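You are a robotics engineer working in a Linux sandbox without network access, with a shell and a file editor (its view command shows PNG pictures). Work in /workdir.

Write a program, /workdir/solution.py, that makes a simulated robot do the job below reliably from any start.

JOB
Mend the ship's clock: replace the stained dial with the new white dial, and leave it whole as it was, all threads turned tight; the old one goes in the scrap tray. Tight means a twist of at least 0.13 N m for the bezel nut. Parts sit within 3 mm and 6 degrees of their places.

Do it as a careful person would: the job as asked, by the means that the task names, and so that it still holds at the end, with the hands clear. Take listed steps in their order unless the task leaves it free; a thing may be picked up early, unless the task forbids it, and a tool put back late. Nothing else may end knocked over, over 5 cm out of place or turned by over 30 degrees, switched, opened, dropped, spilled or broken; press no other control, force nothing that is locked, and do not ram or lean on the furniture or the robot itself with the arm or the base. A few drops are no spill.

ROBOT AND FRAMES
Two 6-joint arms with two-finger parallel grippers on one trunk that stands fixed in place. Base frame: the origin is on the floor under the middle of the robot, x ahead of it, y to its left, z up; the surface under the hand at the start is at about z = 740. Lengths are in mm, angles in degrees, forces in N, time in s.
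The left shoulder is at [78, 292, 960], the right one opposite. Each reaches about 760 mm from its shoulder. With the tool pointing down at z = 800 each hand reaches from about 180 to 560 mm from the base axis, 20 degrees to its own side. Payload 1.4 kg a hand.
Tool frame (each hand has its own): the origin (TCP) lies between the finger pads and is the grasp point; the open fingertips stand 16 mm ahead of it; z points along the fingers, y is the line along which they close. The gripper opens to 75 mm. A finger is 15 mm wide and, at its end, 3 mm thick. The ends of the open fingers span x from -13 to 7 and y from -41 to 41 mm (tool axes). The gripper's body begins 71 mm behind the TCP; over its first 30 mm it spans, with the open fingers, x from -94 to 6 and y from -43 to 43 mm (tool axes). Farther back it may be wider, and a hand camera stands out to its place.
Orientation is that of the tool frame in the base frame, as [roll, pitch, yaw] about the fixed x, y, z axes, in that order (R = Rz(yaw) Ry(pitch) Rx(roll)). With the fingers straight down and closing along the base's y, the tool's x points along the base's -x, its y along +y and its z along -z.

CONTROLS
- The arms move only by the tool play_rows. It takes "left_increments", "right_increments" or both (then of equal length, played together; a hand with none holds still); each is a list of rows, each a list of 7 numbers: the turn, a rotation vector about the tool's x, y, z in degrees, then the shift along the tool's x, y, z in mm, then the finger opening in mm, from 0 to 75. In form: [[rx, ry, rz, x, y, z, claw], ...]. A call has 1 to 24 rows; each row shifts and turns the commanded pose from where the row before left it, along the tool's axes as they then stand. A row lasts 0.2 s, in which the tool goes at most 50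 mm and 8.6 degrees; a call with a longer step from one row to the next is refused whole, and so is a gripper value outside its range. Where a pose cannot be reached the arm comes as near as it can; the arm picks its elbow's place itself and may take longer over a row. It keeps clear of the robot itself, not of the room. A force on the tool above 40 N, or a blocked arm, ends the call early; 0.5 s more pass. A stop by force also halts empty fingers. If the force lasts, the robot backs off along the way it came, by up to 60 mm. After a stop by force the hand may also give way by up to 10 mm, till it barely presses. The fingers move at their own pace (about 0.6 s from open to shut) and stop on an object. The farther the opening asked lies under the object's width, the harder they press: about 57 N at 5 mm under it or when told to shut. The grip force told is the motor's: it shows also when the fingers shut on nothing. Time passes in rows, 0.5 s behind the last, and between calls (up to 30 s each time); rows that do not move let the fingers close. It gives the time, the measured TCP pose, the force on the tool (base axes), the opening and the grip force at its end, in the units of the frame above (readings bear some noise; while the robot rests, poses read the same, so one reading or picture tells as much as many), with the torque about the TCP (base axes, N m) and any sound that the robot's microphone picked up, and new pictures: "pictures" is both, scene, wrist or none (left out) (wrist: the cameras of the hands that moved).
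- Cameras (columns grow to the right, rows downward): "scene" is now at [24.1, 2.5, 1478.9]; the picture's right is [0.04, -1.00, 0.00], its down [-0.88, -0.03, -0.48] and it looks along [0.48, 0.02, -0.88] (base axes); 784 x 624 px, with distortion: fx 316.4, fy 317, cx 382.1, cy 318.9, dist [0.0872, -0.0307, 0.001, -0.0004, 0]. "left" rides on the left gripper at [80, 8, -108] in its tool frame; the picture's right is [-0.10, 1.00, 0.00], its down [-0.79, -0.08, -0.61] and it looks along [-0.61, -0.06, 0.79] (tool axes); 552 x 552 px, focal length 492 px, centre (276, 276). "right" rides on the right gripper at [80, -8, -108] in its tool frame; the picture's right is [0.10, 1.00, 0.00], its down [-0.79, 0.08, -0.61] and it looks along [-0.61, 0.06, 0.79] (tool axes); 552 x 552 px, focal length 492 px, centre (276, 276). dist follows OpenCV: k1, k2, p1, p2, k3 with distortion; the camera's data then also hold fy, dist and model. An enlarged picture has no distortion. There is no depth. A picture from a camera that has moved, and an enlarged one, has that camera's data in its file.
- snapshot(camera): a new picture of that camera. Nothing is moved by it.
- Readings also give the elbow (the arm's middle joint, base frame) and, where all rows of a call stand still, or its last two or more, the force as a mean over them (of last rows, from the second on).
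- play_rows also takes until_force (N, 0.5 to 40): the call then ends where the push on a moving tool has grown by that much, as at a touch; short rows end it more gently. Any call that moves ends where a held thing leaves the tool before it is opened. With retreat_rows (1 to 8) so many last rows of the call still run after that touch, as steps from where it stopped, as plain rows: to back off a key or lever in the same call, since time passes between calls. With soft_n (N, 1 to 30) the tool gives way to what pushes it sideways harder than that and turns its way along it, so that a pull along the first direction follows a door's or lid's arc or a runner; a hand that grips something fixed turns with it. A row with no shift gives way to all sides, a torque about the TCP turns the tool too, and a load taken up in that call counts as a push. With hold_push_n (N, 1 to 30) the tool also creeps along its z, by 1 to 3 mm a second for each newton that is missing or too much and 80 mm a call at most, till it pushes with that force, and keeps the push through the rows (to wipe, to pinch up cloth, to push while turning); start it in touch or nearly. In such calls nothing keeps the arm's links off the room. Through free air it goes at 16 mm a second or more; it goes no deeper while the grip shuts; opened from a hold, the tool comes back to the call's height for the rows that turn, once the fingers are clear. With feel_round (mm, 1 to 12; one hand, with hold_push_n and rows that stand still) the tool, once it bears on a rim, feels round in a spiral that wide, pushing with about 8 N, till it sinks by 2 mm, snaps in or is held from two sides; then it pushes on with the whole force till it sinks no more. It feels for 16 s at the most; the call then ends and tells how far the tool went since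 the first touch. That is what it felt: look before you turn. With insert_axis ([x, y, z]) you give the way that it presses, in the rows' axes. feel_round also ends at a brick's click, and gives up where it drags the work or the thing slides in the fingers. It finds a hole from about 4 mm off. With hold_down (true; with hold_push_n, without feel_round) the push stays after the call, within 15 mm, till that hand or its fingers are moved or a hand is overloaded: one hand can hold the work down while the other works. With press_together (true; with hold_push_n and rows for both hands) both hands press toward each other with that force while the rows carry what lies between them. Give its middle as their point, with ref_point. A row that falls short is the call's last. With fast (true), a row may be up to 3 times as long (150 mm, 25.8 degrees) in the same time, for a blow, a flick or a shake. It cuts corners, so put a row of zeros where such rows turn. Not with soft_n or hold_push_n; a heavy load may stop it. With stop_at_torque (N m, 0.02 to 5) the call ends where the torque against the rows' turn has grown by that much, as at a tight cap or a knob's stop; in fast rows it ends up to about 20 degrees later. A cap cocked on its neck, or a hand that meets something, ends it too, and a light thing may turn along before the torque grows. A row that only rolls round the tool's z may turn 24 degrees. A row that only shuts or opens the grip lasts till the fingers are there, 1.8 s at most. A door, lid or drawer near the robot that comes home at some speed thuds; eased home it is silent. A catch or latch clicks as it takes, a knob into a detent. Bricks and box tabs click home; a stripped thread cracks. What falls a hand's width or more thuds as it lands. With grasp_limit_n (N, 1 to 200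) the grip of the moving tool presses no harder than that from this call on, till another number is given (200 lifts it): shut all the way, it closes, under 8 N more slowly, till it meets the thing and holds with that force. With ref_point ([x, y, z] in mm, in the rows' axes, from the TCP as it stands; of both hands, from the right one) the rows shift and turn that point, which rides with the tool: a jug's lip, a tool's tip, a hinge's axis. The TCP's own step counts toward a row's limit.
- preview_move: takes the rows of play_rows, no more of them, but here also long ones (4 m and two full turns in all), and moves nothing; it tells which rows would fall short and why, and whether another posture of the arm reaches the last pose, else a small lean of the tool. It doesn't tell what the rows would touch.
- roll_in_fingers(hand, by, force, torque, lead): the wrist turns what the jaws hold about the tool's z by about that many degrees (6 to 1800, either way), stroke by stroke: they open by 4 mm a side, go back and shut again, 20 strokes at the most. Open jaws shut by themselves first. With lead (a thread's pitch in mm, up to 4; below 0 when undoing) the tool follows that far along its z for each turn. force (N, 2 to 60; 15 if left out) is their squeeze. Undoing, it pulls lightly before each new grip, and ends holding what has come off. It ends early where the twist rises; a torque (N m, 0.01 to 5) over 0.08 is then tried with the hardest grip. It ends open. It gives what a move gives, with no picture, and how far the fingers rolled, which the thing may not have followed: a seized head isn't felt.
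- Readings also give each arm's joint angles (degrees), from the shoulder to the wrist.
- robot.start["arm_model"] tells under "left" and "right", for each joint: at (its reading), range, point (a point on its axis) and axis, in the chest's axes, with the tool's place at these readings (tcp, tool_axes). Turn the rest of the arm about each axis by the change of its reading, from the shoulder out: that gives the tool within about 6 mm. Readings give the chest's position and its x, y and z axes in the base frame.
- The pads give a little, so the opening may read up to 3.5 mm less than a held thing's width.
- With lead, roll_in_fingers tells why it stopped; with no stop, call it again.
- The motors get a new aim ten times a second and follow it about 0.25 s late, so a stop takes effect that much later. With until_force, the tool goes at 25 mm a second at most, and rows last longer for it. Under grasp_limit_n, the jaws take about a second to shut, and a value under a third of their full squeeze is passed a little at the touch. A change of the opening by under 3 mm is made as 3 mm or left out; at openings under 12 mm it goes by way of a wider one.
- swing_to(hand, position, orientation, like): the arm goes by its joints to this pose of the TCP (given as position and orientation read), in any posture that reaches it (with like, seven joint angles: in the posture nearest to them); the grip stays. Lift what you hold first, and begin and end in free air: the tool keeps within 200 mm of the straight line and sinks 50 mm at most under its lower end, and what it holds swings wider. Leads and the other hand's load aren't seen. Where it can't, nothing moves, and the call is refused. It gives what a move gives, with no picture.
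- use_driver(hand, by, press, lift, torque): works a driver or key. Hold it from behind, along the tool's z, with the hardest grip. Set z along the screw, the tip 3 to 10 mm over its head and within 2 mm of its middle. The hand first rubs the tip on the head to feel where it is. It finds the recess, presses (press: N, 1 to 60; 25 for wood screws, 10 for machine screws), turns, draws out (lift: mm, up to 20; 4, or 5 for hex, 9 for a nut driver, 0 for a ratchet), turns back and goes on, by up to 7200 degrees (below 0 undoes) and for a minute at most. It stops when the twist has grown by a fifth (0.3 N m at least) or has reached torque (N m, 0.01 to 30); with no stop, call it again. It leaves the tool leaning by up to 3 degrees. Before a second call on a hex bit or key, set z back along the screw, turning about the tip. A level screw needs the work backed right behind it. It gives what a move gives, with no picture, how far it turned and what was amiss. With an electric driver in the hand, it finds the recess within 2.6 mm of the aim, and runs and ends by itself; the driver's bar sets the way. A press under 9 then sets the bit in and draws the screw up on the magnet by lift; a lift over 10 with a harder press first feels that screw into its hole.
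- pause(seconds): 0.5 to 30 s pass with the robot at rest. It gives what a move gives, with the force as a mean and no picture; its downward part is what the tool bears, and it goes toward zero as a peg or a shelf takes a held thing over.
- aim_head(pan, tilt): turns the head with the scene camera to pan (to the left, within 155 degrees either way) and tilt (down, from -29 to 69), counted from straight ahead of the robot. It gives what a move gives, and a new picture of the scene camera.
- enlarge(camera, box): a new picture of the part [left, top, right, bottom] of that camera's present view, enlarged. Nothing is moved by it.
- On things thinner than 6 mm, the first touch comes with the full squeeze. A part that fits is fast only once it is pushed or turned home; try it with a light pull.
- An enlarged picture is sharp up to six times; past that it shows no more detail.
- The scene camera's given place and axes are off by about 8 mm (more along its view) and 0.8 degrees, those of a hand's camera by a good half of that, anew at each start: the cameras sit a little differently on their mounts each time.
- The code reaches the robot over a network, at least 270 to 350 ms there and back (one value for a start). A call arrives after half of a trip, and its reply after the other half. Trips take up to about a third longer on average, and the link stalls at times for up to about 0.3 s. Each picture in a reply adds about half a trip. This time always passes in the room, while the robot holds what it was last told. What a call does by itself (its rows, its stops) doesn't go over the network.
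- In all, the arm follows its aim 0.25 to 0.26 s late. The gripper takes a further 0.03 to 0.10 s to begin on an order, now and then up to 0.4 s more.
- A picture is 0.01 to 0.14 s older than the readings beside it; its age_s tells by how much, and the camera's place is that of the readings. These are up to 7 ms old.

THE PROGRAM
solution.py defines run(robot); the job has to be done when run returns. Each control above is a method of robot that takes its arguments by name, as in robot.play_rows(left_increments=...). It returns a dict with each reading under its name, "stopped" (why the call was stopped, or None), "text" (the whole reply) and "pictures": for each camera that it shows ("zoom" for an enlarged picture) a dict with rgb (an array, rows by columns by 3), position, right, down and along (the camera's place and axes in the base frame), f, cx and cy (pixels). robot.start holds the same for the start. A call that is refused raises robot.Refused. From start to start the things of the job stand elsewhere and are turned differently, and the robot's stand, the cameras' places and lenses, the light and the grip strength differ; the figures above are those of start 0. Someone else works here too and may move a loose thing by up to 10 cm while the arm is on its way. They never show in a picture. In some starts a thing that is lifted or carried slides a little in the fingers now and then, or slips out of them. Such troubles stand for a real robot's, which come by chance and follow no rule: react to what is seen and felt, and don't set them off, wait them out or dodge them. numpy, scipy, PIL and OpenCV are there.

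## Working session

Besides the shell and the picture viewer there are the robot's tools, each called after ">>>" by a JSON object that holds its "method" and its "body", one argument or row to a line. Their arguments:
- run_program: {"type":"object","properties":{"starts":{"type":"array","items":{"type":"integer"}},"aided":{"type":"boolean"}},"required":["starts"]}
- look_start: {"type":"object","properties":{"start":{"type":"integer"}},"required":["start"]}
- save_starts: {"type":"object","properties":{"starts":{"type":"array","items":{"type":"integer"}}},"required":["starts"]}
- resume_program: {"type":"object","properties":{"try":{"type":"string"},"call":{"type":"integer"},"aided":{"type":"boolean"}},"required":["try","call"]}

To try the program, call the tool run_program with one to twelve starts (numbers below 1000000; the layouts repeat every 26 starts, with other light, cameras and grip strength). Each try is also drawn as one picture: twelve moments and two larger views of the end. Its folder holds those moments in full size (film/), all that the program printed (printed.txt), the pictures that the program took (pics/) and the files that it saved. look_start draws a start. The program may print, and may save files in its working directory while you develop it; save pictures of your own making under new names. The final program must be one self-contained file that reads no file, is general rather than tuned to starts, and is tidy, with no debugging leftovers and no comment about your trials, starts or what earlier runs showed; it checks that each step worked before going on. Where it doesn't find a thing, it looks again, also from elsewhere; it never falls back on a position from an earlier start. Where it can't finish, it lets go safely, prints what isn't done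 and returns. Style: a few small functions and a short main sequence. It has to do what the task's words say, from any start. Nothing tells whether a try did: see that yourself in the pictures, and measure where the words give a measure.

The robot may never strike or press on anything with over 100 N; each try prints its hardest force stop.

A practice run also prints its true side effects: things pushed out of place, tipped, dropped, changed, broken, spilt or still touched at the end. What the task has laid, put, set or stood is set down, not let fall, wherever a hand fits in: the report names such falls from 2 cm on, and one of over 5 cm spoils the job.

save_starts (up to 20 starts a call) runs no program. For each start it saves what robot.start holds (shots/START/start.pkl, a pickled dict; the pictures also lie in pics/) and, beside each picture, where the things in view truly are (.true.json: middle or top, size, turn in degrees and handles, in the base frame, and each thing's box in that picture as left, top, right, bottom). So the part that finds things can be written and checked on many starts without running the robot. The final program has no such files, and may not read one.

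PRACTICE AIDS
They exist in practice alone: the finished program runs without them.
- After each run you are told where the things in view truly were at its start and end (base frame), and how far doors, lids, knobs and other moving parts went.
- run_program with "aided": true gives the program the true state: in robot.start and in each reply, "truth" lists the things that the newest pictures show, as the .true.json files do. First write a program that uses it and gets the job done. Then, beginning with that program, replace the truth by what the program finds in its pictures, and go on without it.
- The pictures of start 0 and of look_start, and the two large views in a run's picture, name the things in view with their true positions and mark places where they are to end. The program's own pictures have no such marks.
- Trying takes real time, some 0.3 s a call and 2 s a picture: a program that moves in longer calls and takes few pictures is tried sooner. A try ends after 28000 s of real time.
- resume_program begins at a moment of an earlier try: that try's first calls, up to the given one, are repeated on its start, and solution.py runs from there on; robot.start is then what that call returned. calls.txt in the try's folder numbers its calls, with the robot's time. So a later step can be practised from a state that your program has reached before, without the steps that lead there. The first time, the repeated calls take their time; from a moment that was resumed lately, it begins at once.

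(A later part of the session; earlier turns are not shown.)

```bash
cd /workdir && cat src/e_table.py src/f_job.py src/g_nut.py
```

```text
# ---------------------------------------------------------------- the table, as the scene camera sees it

CELL = 2.0
PLAN = np.stack(np.meshgrid(np.arange(150, 850, CELL), np.arange(-450, 600, CELL), TABLE, indexing='ij'), -1)[:, :, 0]
WOOD, WHITE, RED = (0.8, 0.38), (0.34, -0.1), (1.65, 0.42)  # tints, counted from the mat's


def near(pose, radius):
    return norm(PLAN[..., :2] - pose[:2, 3], axis=2) < radius


def margin_of(mask):
    return CELL * cv2.distanceTransform(np.pad(mask, 1).astype(np.uint8), cv2.DIST_L2, 5)[1:-1, 1:-1]


def blobs(mask):
    """The convex hull, as a mask, of each patch of a mask; the largest first."""
    outlines = cv2.findContours(mask.astype(np.uint8), cv2.RETR_EXTERNAL, cv2.CHAIN_APPROX_SIMPLE)[0]
    for hull in sorted(map(cv2.convexHull, outlines), key=cv2.contourArea, reverse=True)[:30]:
        yield cv2.fillConvexPoly(np.zeros(mask.shape, np.uint8), hull, 1) > 0


class Survey:
    """A plan of the table's colours."""

    def __init__(self, robot, correction):
        self.view = View(robot.enlarge(camera='scene', box=[162, 160, 622, 500])['pictures']['zoom'])
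        self.eye = inv(correction @ self.view.camera)
        uv = self.view.pixels(apply(self.eye, PLAN)).astype(np.float32)
        colour = cv2.remap(self.view.colour, uv, None, cv2.INTER_LINEAR, borderMode=cv2.BORDER_REPLICATE)
        tint = colour - np.median(colour[colour[..., 1] < np.percentile(colour[..., 1], 10) + 0.15], 0)
        self.mat, wood, self.red, grey = (norm(tint[..., 1:] - shade, axis=2) < width
                                          for shade, width in (((0, 0), 0.19), (WOOD, 0.17), (RED, 0.6), (WHITE, 0.15)))
        self.white = grey & (tint[..., 0] > 0)
        self.things = cv2.morphologyEx((~self.mat & ~wood).astype(np.uint8), cv2.MORPH_OPEN, np.ones((4, 4))) > 0
        self.area = next(blobs(self.mat))
        self.brass = self.area & (tint[..., 2] > 0.2) & ~self.red & ~wood
        leaflets = [blob for blob in blobs(self.white & ~self.area) if blob.sum() * CELL ** 2 > 15000]
        self.leaflets = sum(leaflets, np.zeros_like(self.mat))
        self.slope = TABLE + 3 * (margin_of(self.leaflets) - margin_of(~self.leaflets) + 10)

    def disc(self, mask, radius, clear):
        """The place on the table where a mask best fills a disc, and leaves a band empty from clear on."""
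        off = CELL * np.hypot(*np.ogrid[-70:71, -70:71])
        inner, band = off < radius, (off > clear) & (off < clear + 15)
        score = cv2.filter2D(mask.astype(np.float32), -1, inner / inner.sum() - band / band.sum(), borderType=cv2.BORDER_CONSTANT)
        if score.max() < 0.25:
            raise Trouble('a thing is not in sight')
        return flat(*PLAN[score > 0.97 * score.max()].mean(0))

    def find(self, shape, guess, turns, span):
        def moved(x):
            return guess @ flat(x[1], x[2], 0, x[0])
        return moved(locate(self.view, shape, lambda x: self.eye @ moved(x), [200, 50, 50], span, [(t,) for t in turns], 3)[1])

    def blueness(self, points):
        col, row = self.view.pixels(apply(self.eye, points)).round().astype(int).T
        return -self.view.colour[row, col, 2].mean()

    def hits_leaflet(self, points):
        cells = np.clip((points[:, :2] - PLAN[0, 0, :2]) / CELL, 0, np.array(self.mat.shape) - 1).astype(int)
        return (self.slope[tuple(cells.T)] > points[:, 2]).any()


# ---------------------------------------------------------------- the parts

class Part:
    """A loose thing. Its pose is None while it sits at home in the clock."""

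    def __init__(self, name, shape, size, home=None, rise=0, width=0, grips=()):
        self.name, self.shape, self.size, self.home, self.pose = name, shape, size, home, None
        self.rise = rise  # this far over its home it meets the studs or the arbor
        self.width, self.opening = width, width + 11
        self.places = grips  # for the fingertips: x, y, z, heading
        self.out = 0.0  # a nut stands this far up its thread
        self.arm = self.held = None

    def grips(self, lean):
        return [tips_at((x, y, z + lean / 12), heading, lean) for x, y, z, heading in self.places]


def make_parts():
    by_rim = [(*polar(46.5, a), 3.5, a + side) for a in range(0, 360, 10) if abs(a - 90) > 15 for side in (-90, 90)]
    by_wall = [(*polar(56.7, a + side * off), 26, a + side * (off + 90)) for a in POST_ANGLES for side in (-1, 1) for off in (30, 45)]
    by_hub, by_knurl = [(0, 0, 2.5, a) for a in (0, 180)], [(0, 0, 4, a) for a in range(0, 360, 20)]
    return ([Part(name, DIAL, 52, up(44), 19, 3, by_rim) for name in ('stained dial', 'white dial')]
            + [Part('hour hand', HOUR, 30, flat(0, 0, 47, 145), 16, 12, by_hub),
               Part('minute hand', MINUTE, 41, flat(0, 0, 56, 30), 7, 12, by_hub),
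               Part('bezel', BEZEL, 80, up(44), 16, 6.5, by_wall)]
            + [Part('bezel nut', NUT, 10, flat(*post, 76), 5, 19, by_knurl) for post in POSTS])


LEANS = (0, 8, 16, 24, 32)


class Bench:
    """The clock, its parts and the tray, and the ways to handle them."""

    def __init__(self, robot):
        self.robot, self.arms = robot, [Arm(robot, side) for side in ('left', 'right')]
        self.parts, self.tray = make_parts(), Part('scrap tray', TRAY, 105)
        self.old, self.new, self.hour, self.minute, self.bezel, *self.nuts = self.parts
        self.clock = self.table = self.berth = None
        self.correction = np.eye(4)  # of the scene camera's place

    # ------------------------------------------------------------ knowing where things are

    def pose(self, part):
        return self.clock @ up(part.out) @ part.home if part.pose is None else part.pose

    def outline(self):
        return sum((part.shape.placed(up(part.out) @ part.home) for part in self.parts if part.pose is None), CASE)

    def loose(self, but=None):
        return [part for part in (*self.parts, self.tray) if part.pose is not None and part is not but]

    def retire(self, but=None):
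        """Take the arms out of the way."""
        for arm in self.arms:
            rest = tips_at((280, 370 * np.sign(arm.base[1]), 975), 0)
            if arm is not but and norm(arm.pose()[:3, 3] - rest[:3, 3]) > 40:
                arm.travel(rest)

    def survey(self):
        self.retire()
        self.table = Survey(self.robot, self.correction)
        return self.table

    def begin(self):
        """Find the things, and fit each arm to the clock."""
        self.retire()
        self.robot.aim_head(pan=0, tilt=55)
        table = self.survey()
        clock = table.find(self.outline(), table.disc(table.brass, 80, 120), range(0, 360, 8), 45)
        blades = np.vstack([apply(hand.home, np.linspace((8, 0, 1), (28, 0, 1))) for hand in (self.hour, self.minute)])
        self.clock = max((clock @ flat(0, 0, 0, a) for a in (0, 120, 240)), key=lambda T: table.blueness(apply(T, blades)))
        for arm, loose in zip(sorted(self.arms, key=lambda arm: norm(arm.base - clock[:2, 3])), ((8, 2), (0.5, 0.3))):
            self.meet(arm, loose)
        self.correction = frame(self.clock[:3, 3] - clock[:3, 3])
        table = self.survey()
        self.tray.pose = table.find(TRAY, table.disc(table.red, 65, 110), range(0, 90, 10), 20)
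        self.new.pose = table.find(DIAL, table.disc(table.white & ~table.leaflets, 40, 56), [0], 15)
        self.berth = self.plan(self.bezel, self.spots(self.bezel, self.clock))

    def meet(self, arm, loose):
        self.retire(arm)
        out, wrist = arm.outward(self.clock[:, 3]), [(0,) * 6 + (i, j, k) for i in (-3, 0, 3) for j in (-3, 0, 3) for k in (-3, 3)]
        for turn in (0, 30, -30):
            arm.claw = 75
            arm.travel(arm.aloft(tips_at((*(self.clock[:2, 3] - polar(60, out + turn)), SAFE), out + turn, 5)))
            if arm.find_mount() > 0.8:
                clock = arm.sight(arm.look(), self.outline(), self.clock, loose, 2, 45, wrist, 4)
                if clock is not None:
                    self.clock = clock
                    return
        raise Trouble('the clock is not where the scene camera saw it')

    def watch(self, arm, view=None, load=None):
        """Look at the clock, past what the arm carries."""
        view, shape = view or arm.look(), self.outline()
        if load:
            shape = shape.behind(load.shape.placed(inv(self.clock) @ arm.pose() @ load.held))
        clock = arm.sight(view, shape, self.clock)
        if clock is None:
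            clock = arm.sight(view, shape, self.clock, (20, 20), 0.3, 30, [(a,) for a in range(-25, 26, 5)], 3)
        if clock is None:
            raise Trouble('the clock is not in its place')
        self.clock = clock

    def spy(self, arm, part, span):
        """Look at a thing that lies on the table."""
        guess = flat(*part.pose[:2, 3], TABLE, yaw_of(part.pose))
        view = arm.look(apply(guess, part.shape.middle), 2.2 * (part.size + span))
        turns = {HOUR: range(-180, 180, 15), MINUTE: range(-180, 180, 10), BEZEL: range(-60, 60, 8), TRAY: range(-45, 45, 8)}
        pose = arm.find(view, part.shape, guess, (span, 2, 0.5, 60), span, turns.get(part.shape, [0]) if span > 10 else [0])
        if pose is None:
            raise Trouble(f'the {part.name} is not in its place')
        if part is self.new:
            pose = pose @ flat(0, 0, 0, dial_turn(view, inv(arm.pose() @ arm.mount) @ pose, 180 if span > 10 else 10))
        part.pose = pose

    def visit(self, part, span=30):
        """Look at a thing on the table from above, with the nearer arm."""
        arm = min(self.arms, key=lambda arm: norm(arm.base - part.pose[:2, 3]))
        self.retire(arm)
        out, arm.claw = arm.outward(part.pose[:, 3]), 75
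        arm.travel(arm.aloft(tips_at((*(part.pose[:2, 3] - polar(40, out)), SAFE), out, 10)))
        self.spy(arm, part, span)

    def inspect(self, part):
        """Look at how a part sits in the fingers; returns the picture."""
        arm = part.arm
        guess = arm.pose() @ part.held
        view = arm.look(apply(guess, part.shape.middle), 2 * part.size + 25)
        pose = arm.find(view, part.shape, guess, (2, 1, 4, 4) if part.size > 45 else (2, 0.5, 1, 4), 6)
        if pose is None or abs(arm.width - part.width) > 3:
            raise Trouble(f'the {part.name} is not in the fingers')
        if part is self.new:
            pose = pose @ flat(0, 0, 0, dial_turn(view, inv(arm.pose() @ arm.mount) @ pose, 20))
        part.held, part.pose = inv(arm.pose()) @ pose, pose
        return view

    # ------------------------------------------------------------ planning

    def obstacles(self, part):
        others = [other.shape.placed(self.pose(other)) for other in (*self.parts, self.tray) if other is not part]
        return sum(others, CASE.placed(self.clock))

    def allows(self, arm, part, tool, spare):
        """Whether the arm can bring its hand to this pose from above, with something to spare."""
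        points = apply(tool, hand_points(part.opening))
        return (not self.obstacles(part).holds(points, 1.5 + spare / 4).any() and not self.table.hits_leaflet(points)
                and min(arm.room(tool), arm.room(up(part.rise + 20) @ tool)) > spare)

    def plan(self, part, goals, arms=None, leans=LEANS):
        """An arm, a grip and one of goals(arm, grip), such that it can take the part from where it is to there."""
        start = self.pose(part)
        for spare in (12, 3):
            for lean in leans:
                options = [(arm, grip) for arm in arms or self.arms for grip in part.grips(lean)]
                for arm, grip in sorted(options, key=lambda option: strain(option[0], start @ option[1])):
                    if self.allows(arm, part, start @ grip, spare):
                        for goal in goals(arm, grip):
                            if self.allows(arm, part, goal @ grip, spare):
                                return arm, grip, goal
        return None

    def spots(self, part, close_to):
        """Goals on the free mat. The bezel's berth is kept free."""
        taken = [(self.clock, 82)] + [(other.pose, min(other.size, 80)) for other in self.loose(part)]
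        if self.berth and self.bezel.pose is None and part is not self.bezel:
            taken.append((self.berth[2], 90))
        things = self.table.things & ~near(self.pose(part), part.size + 20 if part.pose is not None else 0)
        room = margin_of((PLAN[..., 0] > 170) & ~sum((near(*circle) for circle in taken), things))[::4, ::4] - part.size
        fits = (room > min(6, 68 - part.size)) & (margin_of(self.table.area)[::4, ::4] > 25)
        places = PLAN[::4, ::4][fits]
        costs = norm(places[:, :2] - close_to[:2, 3], axis=1) + 12 * np.maximum(0, 30 - room[fits])

        def goals(arm, grip):
            reach, tried = norm(places[:, :2] - arm.base, axis=1), []
            for place in places[np.argsort(costs + 5 * np.maximum(0, abs(reach - 360) - 80))]:
                if len(tried) < 8 and all(norm(place - other) > 35 for other in tried):
                    tried.append(place)
                    for goal in turned(flat(*place), arm, grip, (0, 45, -45, 85, -85)):
                        edges = apply(goal, part.shape.edges[:, :3])
                        if edges[:, 0].min() > 175 and not self.obstacles(part).holds(edges, 8).any():
                            yield goal
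        return goals

    # ------------------------------------------------------------ handling

    def take(self, arm, part, grip):
        """Close the fingers on a part."""
        self.retire(arm)
        arm.claw = part.opening
        arm.travel(up(part.rise + 20) @ self.pose(part) @ grip)
        for span, heights in ((25, (14,)), (5, (6, 0))):
            self.watch(arm) if part.pose is None else self.spy(arm, part, span)
            for height in heights:
                arm.ease(up(height) @ self.pose(part) @ grip)
        before = self.pose(part)
        if abs(arm.grip(0) - part.width) > 3:
            raise Trouble(f'the fingers have missed the {part.name}')
        part.arm, part.held = arm, inv(arm.pose()) @ before
        part.held[1, 3] = inv(grip)[1, 3]

    def lift(self, part):
        arm, part.pose = part.arm, self.pose(part)
        arm.move(up(part.rise + 15) @ arm.pose(), 5)
        self.inspect(part)

    def release(self, part):
        """Take the pressure off, open and rise."""
        arm = part.arm
        part.pose = arm.pose() @ part.held
        arm.toward(up(-1) @ arm.pose())
        arm.wait(2)
        arm.grip(part.opening)
        part.arm = None
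        arm.move(up(20) @ arm.pose(), 8)

    def lay(self, part, goal):
        """Set a part down at goal."""
        arm = part.arm
        arm.travel(up(25) @ goal @ inv(part.held))
        self.inspect(part)
        if part is self.old and norm(goal[:2, 3] - self.tray.pose[:2, 3]) < 30:
            before = self.tray.pose
            self.spy(arm, self.tray, 30)
            goal = frame(self.tray.pose[:3, 3] - before[:3, 3]) @ goal
        arm.ease(up(6) @ goal @ inv(part.held), part.held[:3, 3])
        arm.move(up(-7) @ goal @ inv(part.held), 3)
        self.release(part)
        self.spy(arm, part, 8)

    def height(self, part):
        """How far a held part stands over its home."""
        return (inv(self.clock @ part.home) @ part.arm.pose() @ part.held)[2, 3] - part.out

    def hover(self, part, goal):
        """Bring a held part over the studs or the arbor, and line it up with goal (clock frame)."""
        arm = part.arm
        for gaps in ((9,), (5.5, 3)):
            self.inspect(part)
            self.watch(arm, load=part)
            for gap in gaps:
                arm.ease(self.clock @ up(part.rise + gap) @ goal @ inv(part.held), part.held[:3, 3])

    def sink(self, part, depth, speed=3):
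        """Lower a held part straight down by depth."""
        arm, start = part.arm, part.arm.pose()
        arm.along([up(-z) @ start for z in np.linspace(0, depth, int(depth / speed) + 2)[1:]], arm.aimed() - arm.q)
        arm.wait(2)
        arm.go()

    def seat(self, part, goal):
        """Set a held part into the clock, at goal in its frame."""
        arm = part.arm
        arm.travel(self.clock @ up(part.rise + 16) @ goal @ inv(part.held))
        self.hover(part, goal)
        self.sink(part, self.height(part) + 8)
        if self.height(part) > 2:
            self.feel(part)
        if self.height(part) > 2:
            raise Trouble(f'the {part.name} does not go home')
        self.release(part)
        part.pose = None

    def feel(self, part, force=8):
        arm = part.arm
        arm.wait(2)
        arm.play(hold_push_n=force, feel_round=3, insert_axis=(-arm.read[2, :3]).tolist())
        arm.aim = arm.read

    # ------------------------------------------------------------ the steps of the job

    def carry(self, part, goals, leans=LEANS):
        """Take a part up, with a grip that suits one of the goals, and tell which."""
        plan = self.plan(part, goals, leans=leans)
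        if plan is None:
            raise Trouble(f'no grip serves for the {part.name}')
        arm, grip, goal = plan
        self.take(arm, part, grip)
        self.lift(part)
        return goal

    def put_aside(self, part):
        self.lay(part, self.carry(part, self.spots(part, self.clock)))

    def scrap(self, part):
        self.lay(part, self.carry(part, lambda arm, grip: turned(up(4) @ self.tray.pose, arm, grip, (0, 30, -30, 60, -60, 90, -90))))

    def install(self, part):
        if part is self.new:
            self.visit(part)
        self.carry(part, lambda arm, grip: [self.clock @ part.home])
        self.seat(part, part.home)


def strain(arm, tool):
    """How awkward a pose is for an arm."""
    return abs(wrap(heading_of(tool) - arm.outward(tool[:, 3]))) + max(0, norm(tool[:2, 3] - arm.base) - 400)


def turned(place, arm, grip, rolls):
    """The poses at a place in which a grip faces outward from the arm, give or take each of rolls."""
    return [flat(*place[:3, 3], arm.outward(place[:, 3]) + roll - heading_of(grip)) for roll in rolls]


# ---------------------------------------------------------------- the nuts

PITCH, THREAD = 0.8, 5.0  # above its thread a stud ends in a plain tip
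HOLD = 6.0  # the fingertips are aimed this far over the foot of a nut that they turn


class Thread:
    """A nut on its stud, and the strokes of the hand that turns it. Way 1 undoes it, way -1 does it up."""

    def __init__(self, bench, nut):
        self.bench, self.nut = bench, nut
        place, best = bench.clock @ nut.home, 30
        for lean in (0, 6, 10, 15, 20, 26):
            for arm in sorted(bench.arms, key=lambda arm: abs(norm(arm.base - place[:2, 3]) - 330)):
                run = []
                for heading in arm.outward(place[:, 3]) + np.arange(-112, 113, 4) if 228 - 3 * lean > best else ():
                    tool = tips_at(apply(place, (0, 0, HOLD)), heading, lean)
                    run = run + [heading] if bench.allows(arm, nut, tool, 2) else []
                    if 4 * len(run) - 3 * lean > best:
                        best, self.arm, self.lean, self.ends = 4 * len(run) - 3 * lean, arm, lean, (run[0], run[-1])
        if best == 30:
            raise Trouble('a nut is out of reach')
        self.span = self.ends[1] - self.ends[0]

    def tool(self, heading, height=0):
        point = apply(self.bench.clock @ self.nut.home, (0, 0, self.nut.out + HOLD + height))
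        return tips_at(point, heading, self.lean)

    def arc(self, way, step=23, height=0):
        headings = np.linspace(*self.ends[::way], int(self.span / step) + 2)[1:]
        self.arm.along(self.tool(heading, height) for heading in headings)

    def turn(self, way, step=23, height=0):
        self.arm.wait(1, 0)
        self.nut.out = float(np.clip(self.nut.out + way * PITCH * self.span / 360, 0, THREAD))
        self.arc(way, step, height)
        self.arm.wait()

    def back(self, way):
        self.arm.wait(1, self.nut.opening)
        self.arc(-way)

    def approach(self, heading):
        bench, arm = self.bench, self.arm
        bench.retire(arm)
        arm.claw = self.nut.opening
        arm.travel(self.tool(heading, 28))
        for heights in ((14,), (6, 0)):
            bench.watch(arm)
            for height in heights:
                arm.ease(self.tool(heading, height))

    def comes_off(self, heading):
        """Pull lightly at the gripped nut."""
        arm = self.arm
        arm.go(fast=True)
        before = arm.pose()
        arm.along(self.tool(heading, height) for height in (5, 10, 13, 13))
        arm.go()
        if arm.pose()[2, 3] - before[2, 3] > 4:
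            self.nut.arm, self.nut.held = arm, inv(before) @ self.bench.pose(self.nut)
            return True
        arm.along([self.tool(heading)])
        return False

    def undo(self):
        arm = self.arm
        self.approach(self.ends[0])
        for count in range(int(360 * 12 / self.span)):
            self.turn(1)
            if self.nut.out == THREAD and self.comes_off(self.ends[1]):
                return
            self.back(1)
            arm.go(fast=True)
            if count % 4 == 0:
                self.bench.watch(arm)
        raise Trouble('a nut does not come off')

    def do_up(self):
        arm, nut = self.arm, self.nut
        self.approach(self.ends[1])
        for count in range(int(360 * 12 / self.span)):
            self.turn(-1, height=-4 if nut.out > THREAD - 1 else 0)
            self.back(-1)
            if not arm.play(fast=True, grasp_limit_n=30, stop_at_torque=0.14) and self.tighten():
                return
            if count % 4 == 0:
                self.bench.watch(arm)
        raise Trouble('a nut does not come tight')

    def tighten(self):
        """Take a fresh grip and turn slowly; tells whether the nut has come tight."""
        arm, (last, first) = self.arm, self.ends
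        for _ in range(2):
            arm.wait(1, self.nut.opening)
            here = last + (heading_of(arm.pose()) - last + 20) % 360 - 20
            arm.along(self.tool(heading) for heading in np.linspace(here, first, 11))
            arm.go(fast=True)
            if _:
                return tight
            arm.grip(0, grasp_limit_n=200)
            arm.along(self.tool(heading) for heading in np.arange(first, max(last, first - 110), -5))
            tight = not arm.play(stop_at_torque=0.25) and 'torque' in arm.reply['stopped']


def unscrew(bench, nut):
    Thread(bench, nut).undo()
    arm = nut.arm
    bench.lift(nut)
    grip = inv(nut.held)
    goal = next((goal for goal in bench.spots(nut, bench.clock)(arm, grip) if bench.allows(arm, nut, goal @ grip, 8)), None)
    if goal is None:
        raise Trouble('there is no place for a nut')
    bench.lay(nut, goal)


def screw_on(bench, nut):
    thread = Thread(bench, nut)
    if nut.pose is not None:
        nut.out = THREAD
        place = bench.clock @ up(THREAD) @ nut.home
        goal = bench.carry(nut, lambda arm, grip: turned(place, arm, grip, (0, 30, -30, 60, -60)), (0, 8, 16, 24))
        bench.seat(nut, inv(bench.clock) @ goal)
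    thread.do_up()
    thread.arm.move(up(25) @ thread.arm.pose(), 8)
```

```bash
cd /workdir && cat dev/tail.py dev/x0.py dev/x2.py dev/fake.py dev/lib.py dev/refit.py dev/offline.py ov.py mt.py
```

```text
# ======== dev harness
import pickle, time, os
np.set_printoptions(precision=2, suppress=True, linewidth=170)
FITS = []
import builtins
LOGF = open('log.txt', 'w')
def print(*a, **k):
    k.pop('flush', 0); builtins.print(*a, **k, file=LOGF, flush=True)
class Rec:
    def __init__(s, robot, replay=None, upto=0):
        s.robot = robot; s.log = []; s.Refused = robot.Refused; s.old = []; s.n = 0
        s.start = robot.start
        if replay:
            s.start, old = pickle.load(open('/workdir/runs/%s/log.pkl' % replay, 'rb'))[:2]
            s.old = old[:upto]
        s.truth = s.start.get('truth'); s.t = 0
    def __getattr__(s, name):
        def f(**k):
            s.n += 1
            if s.n <= len(s.old):
                n0, k0, r0 = s.old[s.n-1]
                assert n0 == name, (s.n, n0, name)
                s.log.append((n0, k0, r0)); r = dict(r0)
                r['pictures'] = {c: dict(p, rgb=cv2.imdecode(p['rgb'], 1)) for c, p in r0['pictures'].items()}
                if s.n == len(s.old): print('---- live from here')
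            else:
                r = getattr(s.robot, name)(**k); r0 = dict(r)
                r0['pictures'] = {c: dict(p, rgb=cv2.imencode('.png', p['rgb'])[1]) for c, p in r['pictures'].items()}
                s.log.append((name, k, r0))
            s.truth = r.get('truth', s.truth); s.t = r.get('time_s', s.t)
            extra = [l for l in r['text'].split('\n') if not l.startswith(('time_s', 'left_', 'right_', 'chest', 'head', 'left joints', 'right joints')) and 'times; it has' not in l and l.strip() and l != 'taken']
            if extra: print('   [%d %s]' % (s.n, name), ' | '.join(extra)[:400])
            return r
        return f
    def save(s):
        pickle.dump((s.start, s.log, FITS), open('log.pkl', 'wb'))
    def true(s, *names):
        return [(x['name'], [int(v) for v in x['centre']], int(x['yaw']), x['tilt']) for x in (s.truth or []) if 'centre' in x and any(n in x['name'] for n in names)]
REC = None
_locate = locate
def locate(view, shape, pose, sigma, span, *a, **k):
    q, x = _locate(view, shape, pose, sigma, span, *a, **k)
    T = pose(x); E = shape.seen(T); uv = view.project(T, E)[0]
    FITS.append(dict(n=REC.n, q=q, x=x, T=T, T0=pose(0*x), uv=uv.astype(np.float32), ok=view.shows(uv), free=cv2.imencode('.png', view.free)[1], sigma=sigma, span=span))
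    print('      fit@%d q=%.2f n=%d' % (REC.n, q, view.shows(uv).sum()), x)
    return q, x
T00 = time.time()
def say(*a): print('[%d %.0fs %.0fr]' % (REC.n, REC.t, time.time()-T00), *a, flush=True)
def st(arm, tag=''):
    P = arm.pose(); r = arm.reply; h = arm.side
    say(tag, 'tip', apply(P, (0, 0, TIP)) - (0, 0, TABLE), 'head %.1f' % heading_of(P), 'z', np.degrees(P[:2, 2]), 'aim-read', arm.aim[:3, 3]-arm.read[:3, 3], 'F', r.get(h+'_mean force', r[h+'_force']), 'T', r[h+'_wrist_torque'], 'w', arm.width, r[h+'_grip_force'])
def run(robot):
    global REC
    REC = Rec(robot, *globals().get('REPLAY', ()))
    import traceback
    try: main(REC)
    except Exception:
        print(traceback.format_exc()); builtins.print(traceback.format_exc()[-300:])
    finally:
        say('end'); REC.save(); builtins.print('calls', REC.n, 'sim', REC.t, 'real', int(time.time()-T00))
def begin(robot):
    left, right = Arm(robot, 'left'), Arm(robot, 'right')
    T = robot.start['truth']
    c = np.mean([x['centre'] for x in T if x['name'] == 'bezel nut'], 0)
    clock = flat(c[0], c[1], TABLE, T[0]['yaw'])
    right.move(tips_at((280, -330, 960), 0))
    whole = CASE + BEZEL.raised(44) + DIAL.raised(44)
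    for k in range(3): whole = whole + on_post(NUT, k, 76)
    a = bearing(c[:2]-left.base)
    left.move(tips_at((*(c[:2]-polar(70, a)), TABLE+150), a))
    v = left.look(); free = v.free.copy(); left.find_mount(v)
    v = left.look()
    clock = left.sight(v, whole, clock, (1, .5), 2, 35, [(0,0,0,0,0,0,i,j,k) for i in (-3,0,3) for j in (-3,0,3) for k in (-3,3)], 4)
    left.move(tips_at((*(c[:2]-polar(35, a)), TABLE+110), a))
    clock = left.sight(left.look(), whole, clock)
    say(left.offset, unframe(clock))
    return left, right, clock, whole, a

LAY = {(380, 77): 0, (487, 65): 1, (390, 77): 2, (390, 44): 3, (324, -9): 4, (368, -29): 5, (273, 100): 6, (362, -40): 7, (373, 98): 8, (407, 48): 9, (367, 73): 10, (319, 55): 11, (440, 74): 12, (452, 47): 13, (269, 45): 14, (321, 9): 15, (494, 72): 16, (489, 79): 17, (434, 115): 18, (399, 22): 19, (435, 73): 20, (452, 8): 21, (370, 48): 22, (353, 31): 23, (351, 113): 24, (381, -36): 25}
def layout(robot):
    c = robot.start['truth'][0]['centre']; return LAY[min(LAY, key=lambda k: abs(k[0]-c[0])+abs(k[1]-c[1]))]
def tr(*n): say(REC.true(*n))
def trace(cls, *names):
    for name in names:
        def wrapf(f, name=name):
            def g(self, *a, **k):
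                r = f(self, *a, **k)
                part = next((x for x in a if isinstance(x, Part)), getattr(self, 'nut', None))
                arm = next((x for x in a if isinstance(x, Arm)), None) or getattr(self, 'arm', None) or (part and part.arm)
                tag = name + ' ' + (part.name if part else '')
                if part and part.arm: tag += ' held%s h=%.1f' % (unframe(part.arm.pose() @ part.held @ inv(B.pose(part) if part.pose is None else B.clock @ part.home))[3:5], B.height(part))
                st(arm, tag) if arm else say(tag)
                return r
            return g
        setattr(cls, name, wrapf(getattr(cls, name)))
trace(Bench, 'take', 'lift', 'release', 'hover', 'sink', 'feel', 'spy')
trace(Thread, 'approach', 'comes_off')
def torque_test(b, limits):
    nut = max(b.nuts, key=lambda n: -abs(norm(b.pose(n)[:2, 3]-b.arms[0].base)-330)); th = Thread(b, nut); arm = th.arm; h0, h1 = th.ends; say(th.lean, th.ends)
    th.approach(h0); arm.look(); tr('nut', 'case'); h = h0
    arm.grip(0)
    for k in range(1):
        h += 3; arm.along([th.tool(h)]); arm.wait(2); arm.go(); r = arm.reply
        say('undo %.1f' % (heading_of(arm.pose())-h0), 'aim', h-h0, r[arm.side+'_wrist_torque'][2], [x[2] for x in REC.true('nut')])
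    for F, stop, step in limits:
        arm.along(th.tool(x) for x in np.arange(h+20, h0+60, 20)); h = h0+60; arm.along([th.tool(h)]); arm.wait(); arm.go(fast=True)
        arm.wait(1, 30); arm.along(th.tool(x) for x in h+np.arange(20, 141, 20)); h += 140; arm.go(fast=True)
        arm.grip(0, grasp_limit_n=F); st(arm, 'F=%d' % F); tr('nut')
        arm.along(th.tool(x) for x in np.arange(h-step, h0, -step)[:24]); ok = arm.play(stop_at_torque=stop, fast=step > 8); st(arm, 'stop %s %s' % (ok, arm.reply['stopped'])); tr('nut', 'case')
        h = heading_of(arm.pose()); hs = h
        for k in range(14):
            h -= 4; arm.along([th.tool(h)]); arm.wait(2); arm.go(); r = arm.reply
            say('more %.1f' % (heading_of(arm.pose())-hs), 'aim %.0f' % (h-hs), r[arm.side+'_wrist_torque'][2], arm.width, [x[2] for x in REC.true('nut', 'case')])
            if abs(r[arm.side+'_wrist_torque'][2]) > 0.6: break
        arm.wait(1, 30); arm.along(th.tool(x) for x in np.linspace(h, h0, 8)); h = h0; arm.go(fast=True); b.watch(arm)
        if (F, stop, step) != limits[-1]: arm.grip(0, grasp_limit_n=200)
    arm.move(up(30) @ arm.pose())
def carry_test(b):
    for k in range(3):
        b.visit(b.new); tr('white'); say(unframe(b.new.pose))
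        b.put_aside(b.new); tr('white'); say(unframe(b.new.pose))
        b.visit(b.tray); tr('tray'); say(unframe(b.tray.pose))
def nut_test(b):
    nut = max(b.nuts, key=lambda n: -abs(norm(b.pose(n)[:2, 3]-b.arms[0].base)-330)); th = Thread(b, nut); arm = th.arm; h0, h1 = th.ends; say(th.lean, th.ends)
    th.undo(); say('off at', nut.out); tr('nut'); nut.out = 10; b.lift(nut); arm.look(apply(b.clock @ nut.home, (0, 0, 10)), 50)
    for dx, dy, turn in ((0, 0, 30), (1.5, 0, 60), (0, 2.5, 120), (-1, -1, 200), (0, 0, 0)):
        goal = inv(b.clock) @ th.tool(h1, -10) @ nut.held
        goal = frame(nut.home[:3, 3] + (dx, dy, 0), (0, 0, yaw_of(goal)))
        arm.move(b.clock @ up(24) @ goal @ inv(nut.held), 5)
        b.hover(nut, goal); b.sink(nut, 12); tr('nut'); arm.look(apply(b.clock @ nut.home, (0, 0, 10)), 50)
        if turn == 0: break
        P0 = arm.pose(); axis = P0 @ nut.held; about = lambda a, z: flat(*axis[:3, 3]+(0, 0, z), a) @ inv(flat(*axis[:3, 3])) @ P0
        arm.along(about(-a, -8) for a in np.linspace(0, turn, turn//15+1)[1:]); arm.wait(); arm.go(fast=True); st(arm, 'turned %d h=%.1f' % (turn, b.height(nut))); tr('nut')
        arm.along(about(-turn, z) for z in (0, 5, 10, 13, 13)); arm.go(); st(arm, 'pulled h=%.1f' % b.height(nut)); tr('nut')
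        arm.along(about(-a, 13) for a in np.linspace(turn, 0, turn//15+1)[1:]); arm.wait(); arm.go(fast=True); st(arm, 'undone h=%.1f' % b.height(nut)); tr('nut')
        if b.height(nut) < 13: say('stuck on'); break
    b.release(nut); arm.look(); tr('nut')
def whole(b):
    for nut in b.nuts: unscrew(b, nut); tr('nut'); say('out', nut.out)
    def shots(tag):
        arm = min(b.arms, key=lambda a: norm(a.base-b.clock[:2, 3])); b.retire(arm); out = arm.outward(b.clock[:, 3]); arm.claw = 75
        for turn in (-70, 0, 70):
            arm.travel(tips_at((*(b.clock[:2, 3]-polar(15, out+turn)), TABLE+105), out+turn, 0))
            try: b.watch(arm)
            except Trouble as e: say('TROUBLE', e)
            arm.look(apply(b.clock, (0, 0, 50)), 45); say('shot', tag)
    shots('bezel')
    b.put_aside(b.bezel); tr('bezel'); shots('minute')
    b.put_aside(b.minute); tr('hand'); shots('hour')
    b.put_aside(b.hour); tr('hand'); shots('dial')
    b.scrap(b.old); tr('dial'); shots('bare')
    for p in (b.new, b.hour, b.minute, b.bezel): b.install(p); tr('white', 'hand', 'glazed')
def main(robot):
    global B
    L = layout(robot); b = B = Bench(robot); b.begin(); say('begun', unframe(b.clock), [a.offset for a in b.arms]); tr('case', 'white')
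    if L in (0, 8, 11): whole(b)
    elif L == 22: nut_test(b)
    elif L == 23: torque_test(b, [(200, .22, 6)])
    elif L == 10: torque_test(b, [(200, .15, 8)])
    else: carry_test(b)
# a perfect robot with blind vision, to test the logic offline
exec(open('dev/offline.py').read().split("Bench.retire=")[0])
class Fake(Rb):
    Refused=RuntimeError
    def __init__(s,k):
        Rb.__init__(s,k); s.a={h:Arm(s,h) for h in ('left','right')}; s.T={h:a.read for h,a in s.a.items()}; s.w={h:75 for h in s.a}; s.t=0; s.n=0; s.q={h:a.q for h,a in s.a.items()}; s.pics=0
    def reply(s):
        r=dict(stopped=None,text='')
        for h,a in s.a.items():
            q=np.zeros(7); q[JOINTS]=s.q[h]
            r.update({h+'_position':s.T[h][:3,3],h+'_orientation':Rotation.from_matrix(s.T[h][:3,:3]).as_euler('xyz',degrees=True),h+'_width':s.w[h],h+'_joint angles':q,h+'_force':[0,0,0],h+'_wrist_torque':[0,0,0],h+'_grip_force':0})
        return r
    def play_rows(s,fast=False,**k):
        s.n+=1; s.t+=1
        for h,a in s.a.items():
            for row in k.get(h+'_increments',[]):
                assert norm(row[:3])<=8.6*(3 if fast else 1) and norm(row[3:6])<=50*(3 if fast else 1),row
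                s.T[h]=s.T[h]@frame(row[3:6],row[:3]); s.t+=.2; s.q[h],m=a.inverse(s.T[h],s.q[h])
                rm=min((s.q[h]-a.limits[:,0]).min(),(a.limits[:,1]-s.q[h]).min(),(apply(s.T[h],BULK)[:,[0,2]]-SHELF).max(1).min())
                if (m>.5 or rm<0) and getattr(s,'w0',0)!=s.n: s.w0=s.n; print('   !! unreachable',h,s.T[h][:3,3].round(),'%.1f %.1f'%(m,rm),s.q[h].round())
                s.w[h]=row[6]
                if row[6]==0:
                    tip=apply(s.T[h],(0,0,TIP)); s.w[h]=s.cur.width
        return s.reply()
def blind(b):
    Arm.look=lambda s,*a:setattr(s.robot,'pics',s.robot.pics+1); Arm.find_mount=lambda s:1
    Arm.find=lambda s,v,sh,g,*a,**k:g
    globals()['dial_turn']=lambda *a:0
def fake(k):
    r=Fake(k); b=Bench(r); blind(b)
    T={x['name']:x for x in S[k][2] if 'centre' in x}; c=np.mean([x['centre'] for x in S[k][2] if x['name']=='bezel nut'],0)
    Arm.sight=lambda *a,**k:flat(*c[:2],TABLE,T['clock case']['yaw']); b.begin()
    b.new.pose=flat(*T['white dial']['centre'][:2],TABLE,T['white dial']['yaw'])
    return r,b
def height(s,part): return 0
if __name__=='__main__':
  Bench.sink=lambda s,part,d,speed=3:part.arm.move(s.clock@part.home@inv(part.held))
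  def comes_off(s,h):
      s.arm.go(fast=True); return s.nut.out>10
  Thread.comes_off=comes_off
  _plan=Bench.plan
  def plan(s,part,*a,**k):
      t=time.time(); p=_plan(s,part,*a,**k)
      print(part.name[:4],p and '%s%.0f(%d,%d)'%(p[0].side[0],180-tilt_of(p[1]),*p[2][:2,3]),end='; '); return p
  Bench.plan=plan
  for k in [int(a) for a in sys.argv[1:]] or sorted(S):
    t0=time.time(); r,b=fake(k); print('==',k,end=' ')
    try:
      for nut in b.nuts:
        r.cur=nut; t=time.time(); th=Thread(b,nut); t=time.time()-t; unscrew(b,nut); print('nut',th.arm.side[0],th.lean,int(th.span),end='; ')
      for p in (b.bezel,b.minute,b.hour): r.cur=p; b.put_aside(p)
      r.cur=b.old; b.scrap(b.old)
      for p in (b.new,b.hour,b.minute,b.bezel): r.cur=p; b.install(p)
    except Trouble as e: print('  TROUBLE',e)
    print('  calls',r.n,'pics',r.pics,'sim',int(r.t),'cpu',int(time.time()-t0))
import glob,pickle,sys
exec(''.join(open(f).read() for f in sorted(glob.glob('/workdir/src/[a-y]_*.py'))))
np.set_printoptions(precision=2, suppress=True, linewidth=190)
def load(run):
    L=pickle.load(open(f'/workdir/runs/{run}/log.pkl','rb')); return L
def pic(p): return dict(p,rgb=cv2.imdecode(p['rgb'],1))
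class R0:
    def __init__(s,st): s.start=st
def rect(p,T,z,c=(0,0),half=50,px=800,grid=10):
    v=View(pic(p)); s=(np.arange(px)+.5)/px*2*half-half; X,Y=np.meshgrid(c[0]+s,c[1]-s)
    uv=v.pixels(apply(T,np.dstack([X,Y,0*X+z]))).astype(np.float32); im=cv2.remap(v.rgb,uv,None,cv2.INTER_CUBIC)[...,::-1].copy()
    for g in np.arange(-200,200,grid):
        a=int((g-c[0]+half)/2/half*px); b=int((c[1]-g+half)/2/half*px)
        for h in np.arange(-200,200,grid):
            b2=int((c[1]-h+half)/2/half*px)
            if 0<=a<px and 0<=b2<px: cv2.drawMarker(im,(a,b2),(0,0,255),0,7)
        if 0<=a<px: cv2.putText(im,'%g'%g,(a,12),0,.4,(0,0,255))
        if 0<=b<px: cv2.putText(im,'%g'%g,(0,b),0,.4,(0,0,255))
    return im
def P(log,n): return list(log[n-1][2]['pictures'].values())[0]
def FT(F,n): return [f for f in F if f['n']==n][-1]['T']
# refit: helpers to redo a fit on a logged picture
exec(open('dev/lib.py').read())
def view_of(L,n):
    st,log,F=L; v=View(pic(P(log,n))); f=[f for f in F if f['n']==n][-1]; v.free=cv2.imdecode(f['free'],0); return v,f
def refind(L,n,shape,variants,tries=3,sigma=None,span=None):
    v,f=view_of(L,n); T0=f['T0']
    pose=lambda x: T0@flat(*x[1:4],x[0])@frame(turn=(*x[4:],0))
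    return locate(v,shape,pose,f['sigma'] if sigma is None else sigma,span or f['span'],variants,tries)
exec(open('dev/lib.py').read())
import time
S=pickle.load(open('tmp/scenes.pkl','rb'))
class Rb:
    def __init__(s,k): s.k=k; s.start=pickle.load(open(f'shots/{k}/start.pkl','rb'))
    def aim_head(s,**k): pass
    def enlarge(s,**k):
        p=pic(S[s.k][0]); K=np.array([[p['f'],0,p['cx']-.5],[0,p['fy'],p['cy']-.5],[0,0,1]]); l,t,r,b=k['box']; z=784/(r-l)
        K2=np.array([[p['f']*z,0,(p['cx']-l)*z-.5],[0,p['f']*z,(p['cy']-t)*z-.5],[0,0,1]])
        m=cv2.initUndistortRectifyMap(K,np.array(p['dist']),None,K2,(784,int((b-t)*z)),cv2.CV_32FC1)
        return dict(pictures=dict(zoom=dict(p,rgb=cv2.remap(p['rgb'],*m,cv2.INTER_CUBIC),f=K2[0,0],cx=K2[0,2]+.5,cy=K2[1,2]+.5)))
Bench.retire=lambda s,but=None:None; Bench.meet=lambda s,*a:None
def bench(k):
    b=Bench(Rb(k)); b.begin(); return b
if __name__=='__main__':
  ims=[]
  for k in sorted(S):
    t0=time.time(); b=bench(k); T={x['name']:x for x in S[k][2] if 'centre' in x}; c=np.mean([x['centre'] for x in S[k][2] if x['name']=='bezel nut'],0)
    print(k,'clock',b.clock[:2,3]-c[:2],'%.1f'%wrap(yaw_of(b.clock)-T['clock case']['yaw']),'dial',b.new.pose[:2,3]-T['white dial']['centre'][:2],'tray',b.tray.pose[:2,3]-T['scrap tray']['centre'][:2],'%.1f'%((yaw_of(b.tray.pose)-T['scrap tray']['yaw']+45)%90-45),'%.1fs'%(time.time()-t0))
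    t=b.table; im=np.dstack([t.leaflets*150+t.white*100,t.mat*120+t.brass*250+t.white*100,t.red*255+t.brass*200+t.things*50]).astype(np.uint8)[::-1,::-1]; ims.append(cv2.resize(im,None,fx=.66,fy=.66,interpolation=cv2.INTER_AREA))
  while len(ims)%5: ims.append(ims[0]*0)
  cv2.imwrite('tmp/a.png',np.vstack([np.hstack(ims[i:i+5]) for i in range(0,len(ims),5)]))
import sys,pickle,cv2,numpy as np
# ov.py run cols size n1 n2 ... : pictures of calls (with fit overlays); 'a-b' ranges; prefix r = raw
st,log,F=pickle.load(open(f'runs/{sys.argv[1]}/log.pkl','rb')); cols,sz=int(sys.argv[2]),int(sys.argv[3]); ims=[]
for a in sys.argv[4:]:
    raw=a[0]=='r'; a=a.lstrip('r'); ns=range(int(a.split('-')[0]),int(a.split('-')[-1])+1)
    for n in ns:
        if n>len(log): continue
        for c,p in log[n-1][2]['pictures'].items():
            im=cv2.imdecode(p['rgb'],1)[...,::-1].copy(); k=sz/max(im.shape[:2]); im=cv2.resize(im,None,fx=k,fy=k,interpolation=cv2.INTER_AREA if k<1 else cv2.INTER_CUBIC); t=str(n)
            for j,f in enumerate([f for f in F if f['n']==n and not raw]):
                t+=' q%.2f'%f['q']
                for u,o in zip((f['uv']+.5)*k-.5,f['ok']):
                    if abs(u).max()<3000: cv2.circle(im,tuple(int(x*16) for x in u),14 if o else 8,[(255,0,255),(0,0,255),(255,255,0)][j%3] if o else (128,128,128),-1,cv2.LINE_AA,4)
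            c=np.zeros((sz,sz,3),np.uint8); c[:im.shape[0],:im.shape[1]]=im; cv2.putText(c,t,(5,18),0,.55,(0,0,255),2); ims.append(c)
cols=min(cols,len(ims))
while len(ims)%cols: ims.append(ims[0]*0)
cv2.imwrite('tmp/a.png',np.vstack([np.hstack(ims[i:i+cols]) for i in range(0,len(ims),cols)]))
import sys,cv2,numpy as np
out,cols=sys.argv[1],int(sys.argv[2]); sz=int(sys.argv[3])
ims=[]
for f in sys.argv[4:]:
    im=cv2.imread(f); k=sz/max(im.shape[:2]); im=cv2.resize(im,None,fx=k,fy=k,interpolation=cv2.INTER_AREA if k<1 else cv2.INTER_CUBIC)
    c=np.zeros((sz,sz,3),np.uint8); c[:im.shape[0],:im.shape[1]]=im
    cv2.putText(c,f.split('/')[-1][:-4],(5,18),0,0.55,(0,0,255),2); ims.append(c)
while len(ims)%cols: ims.append(ims[0]*0)
cv2.imwrite(out,np.vstack([np.hstack(ims[i:i+cols]) for i in range(0,len(ims),cols)]))
```

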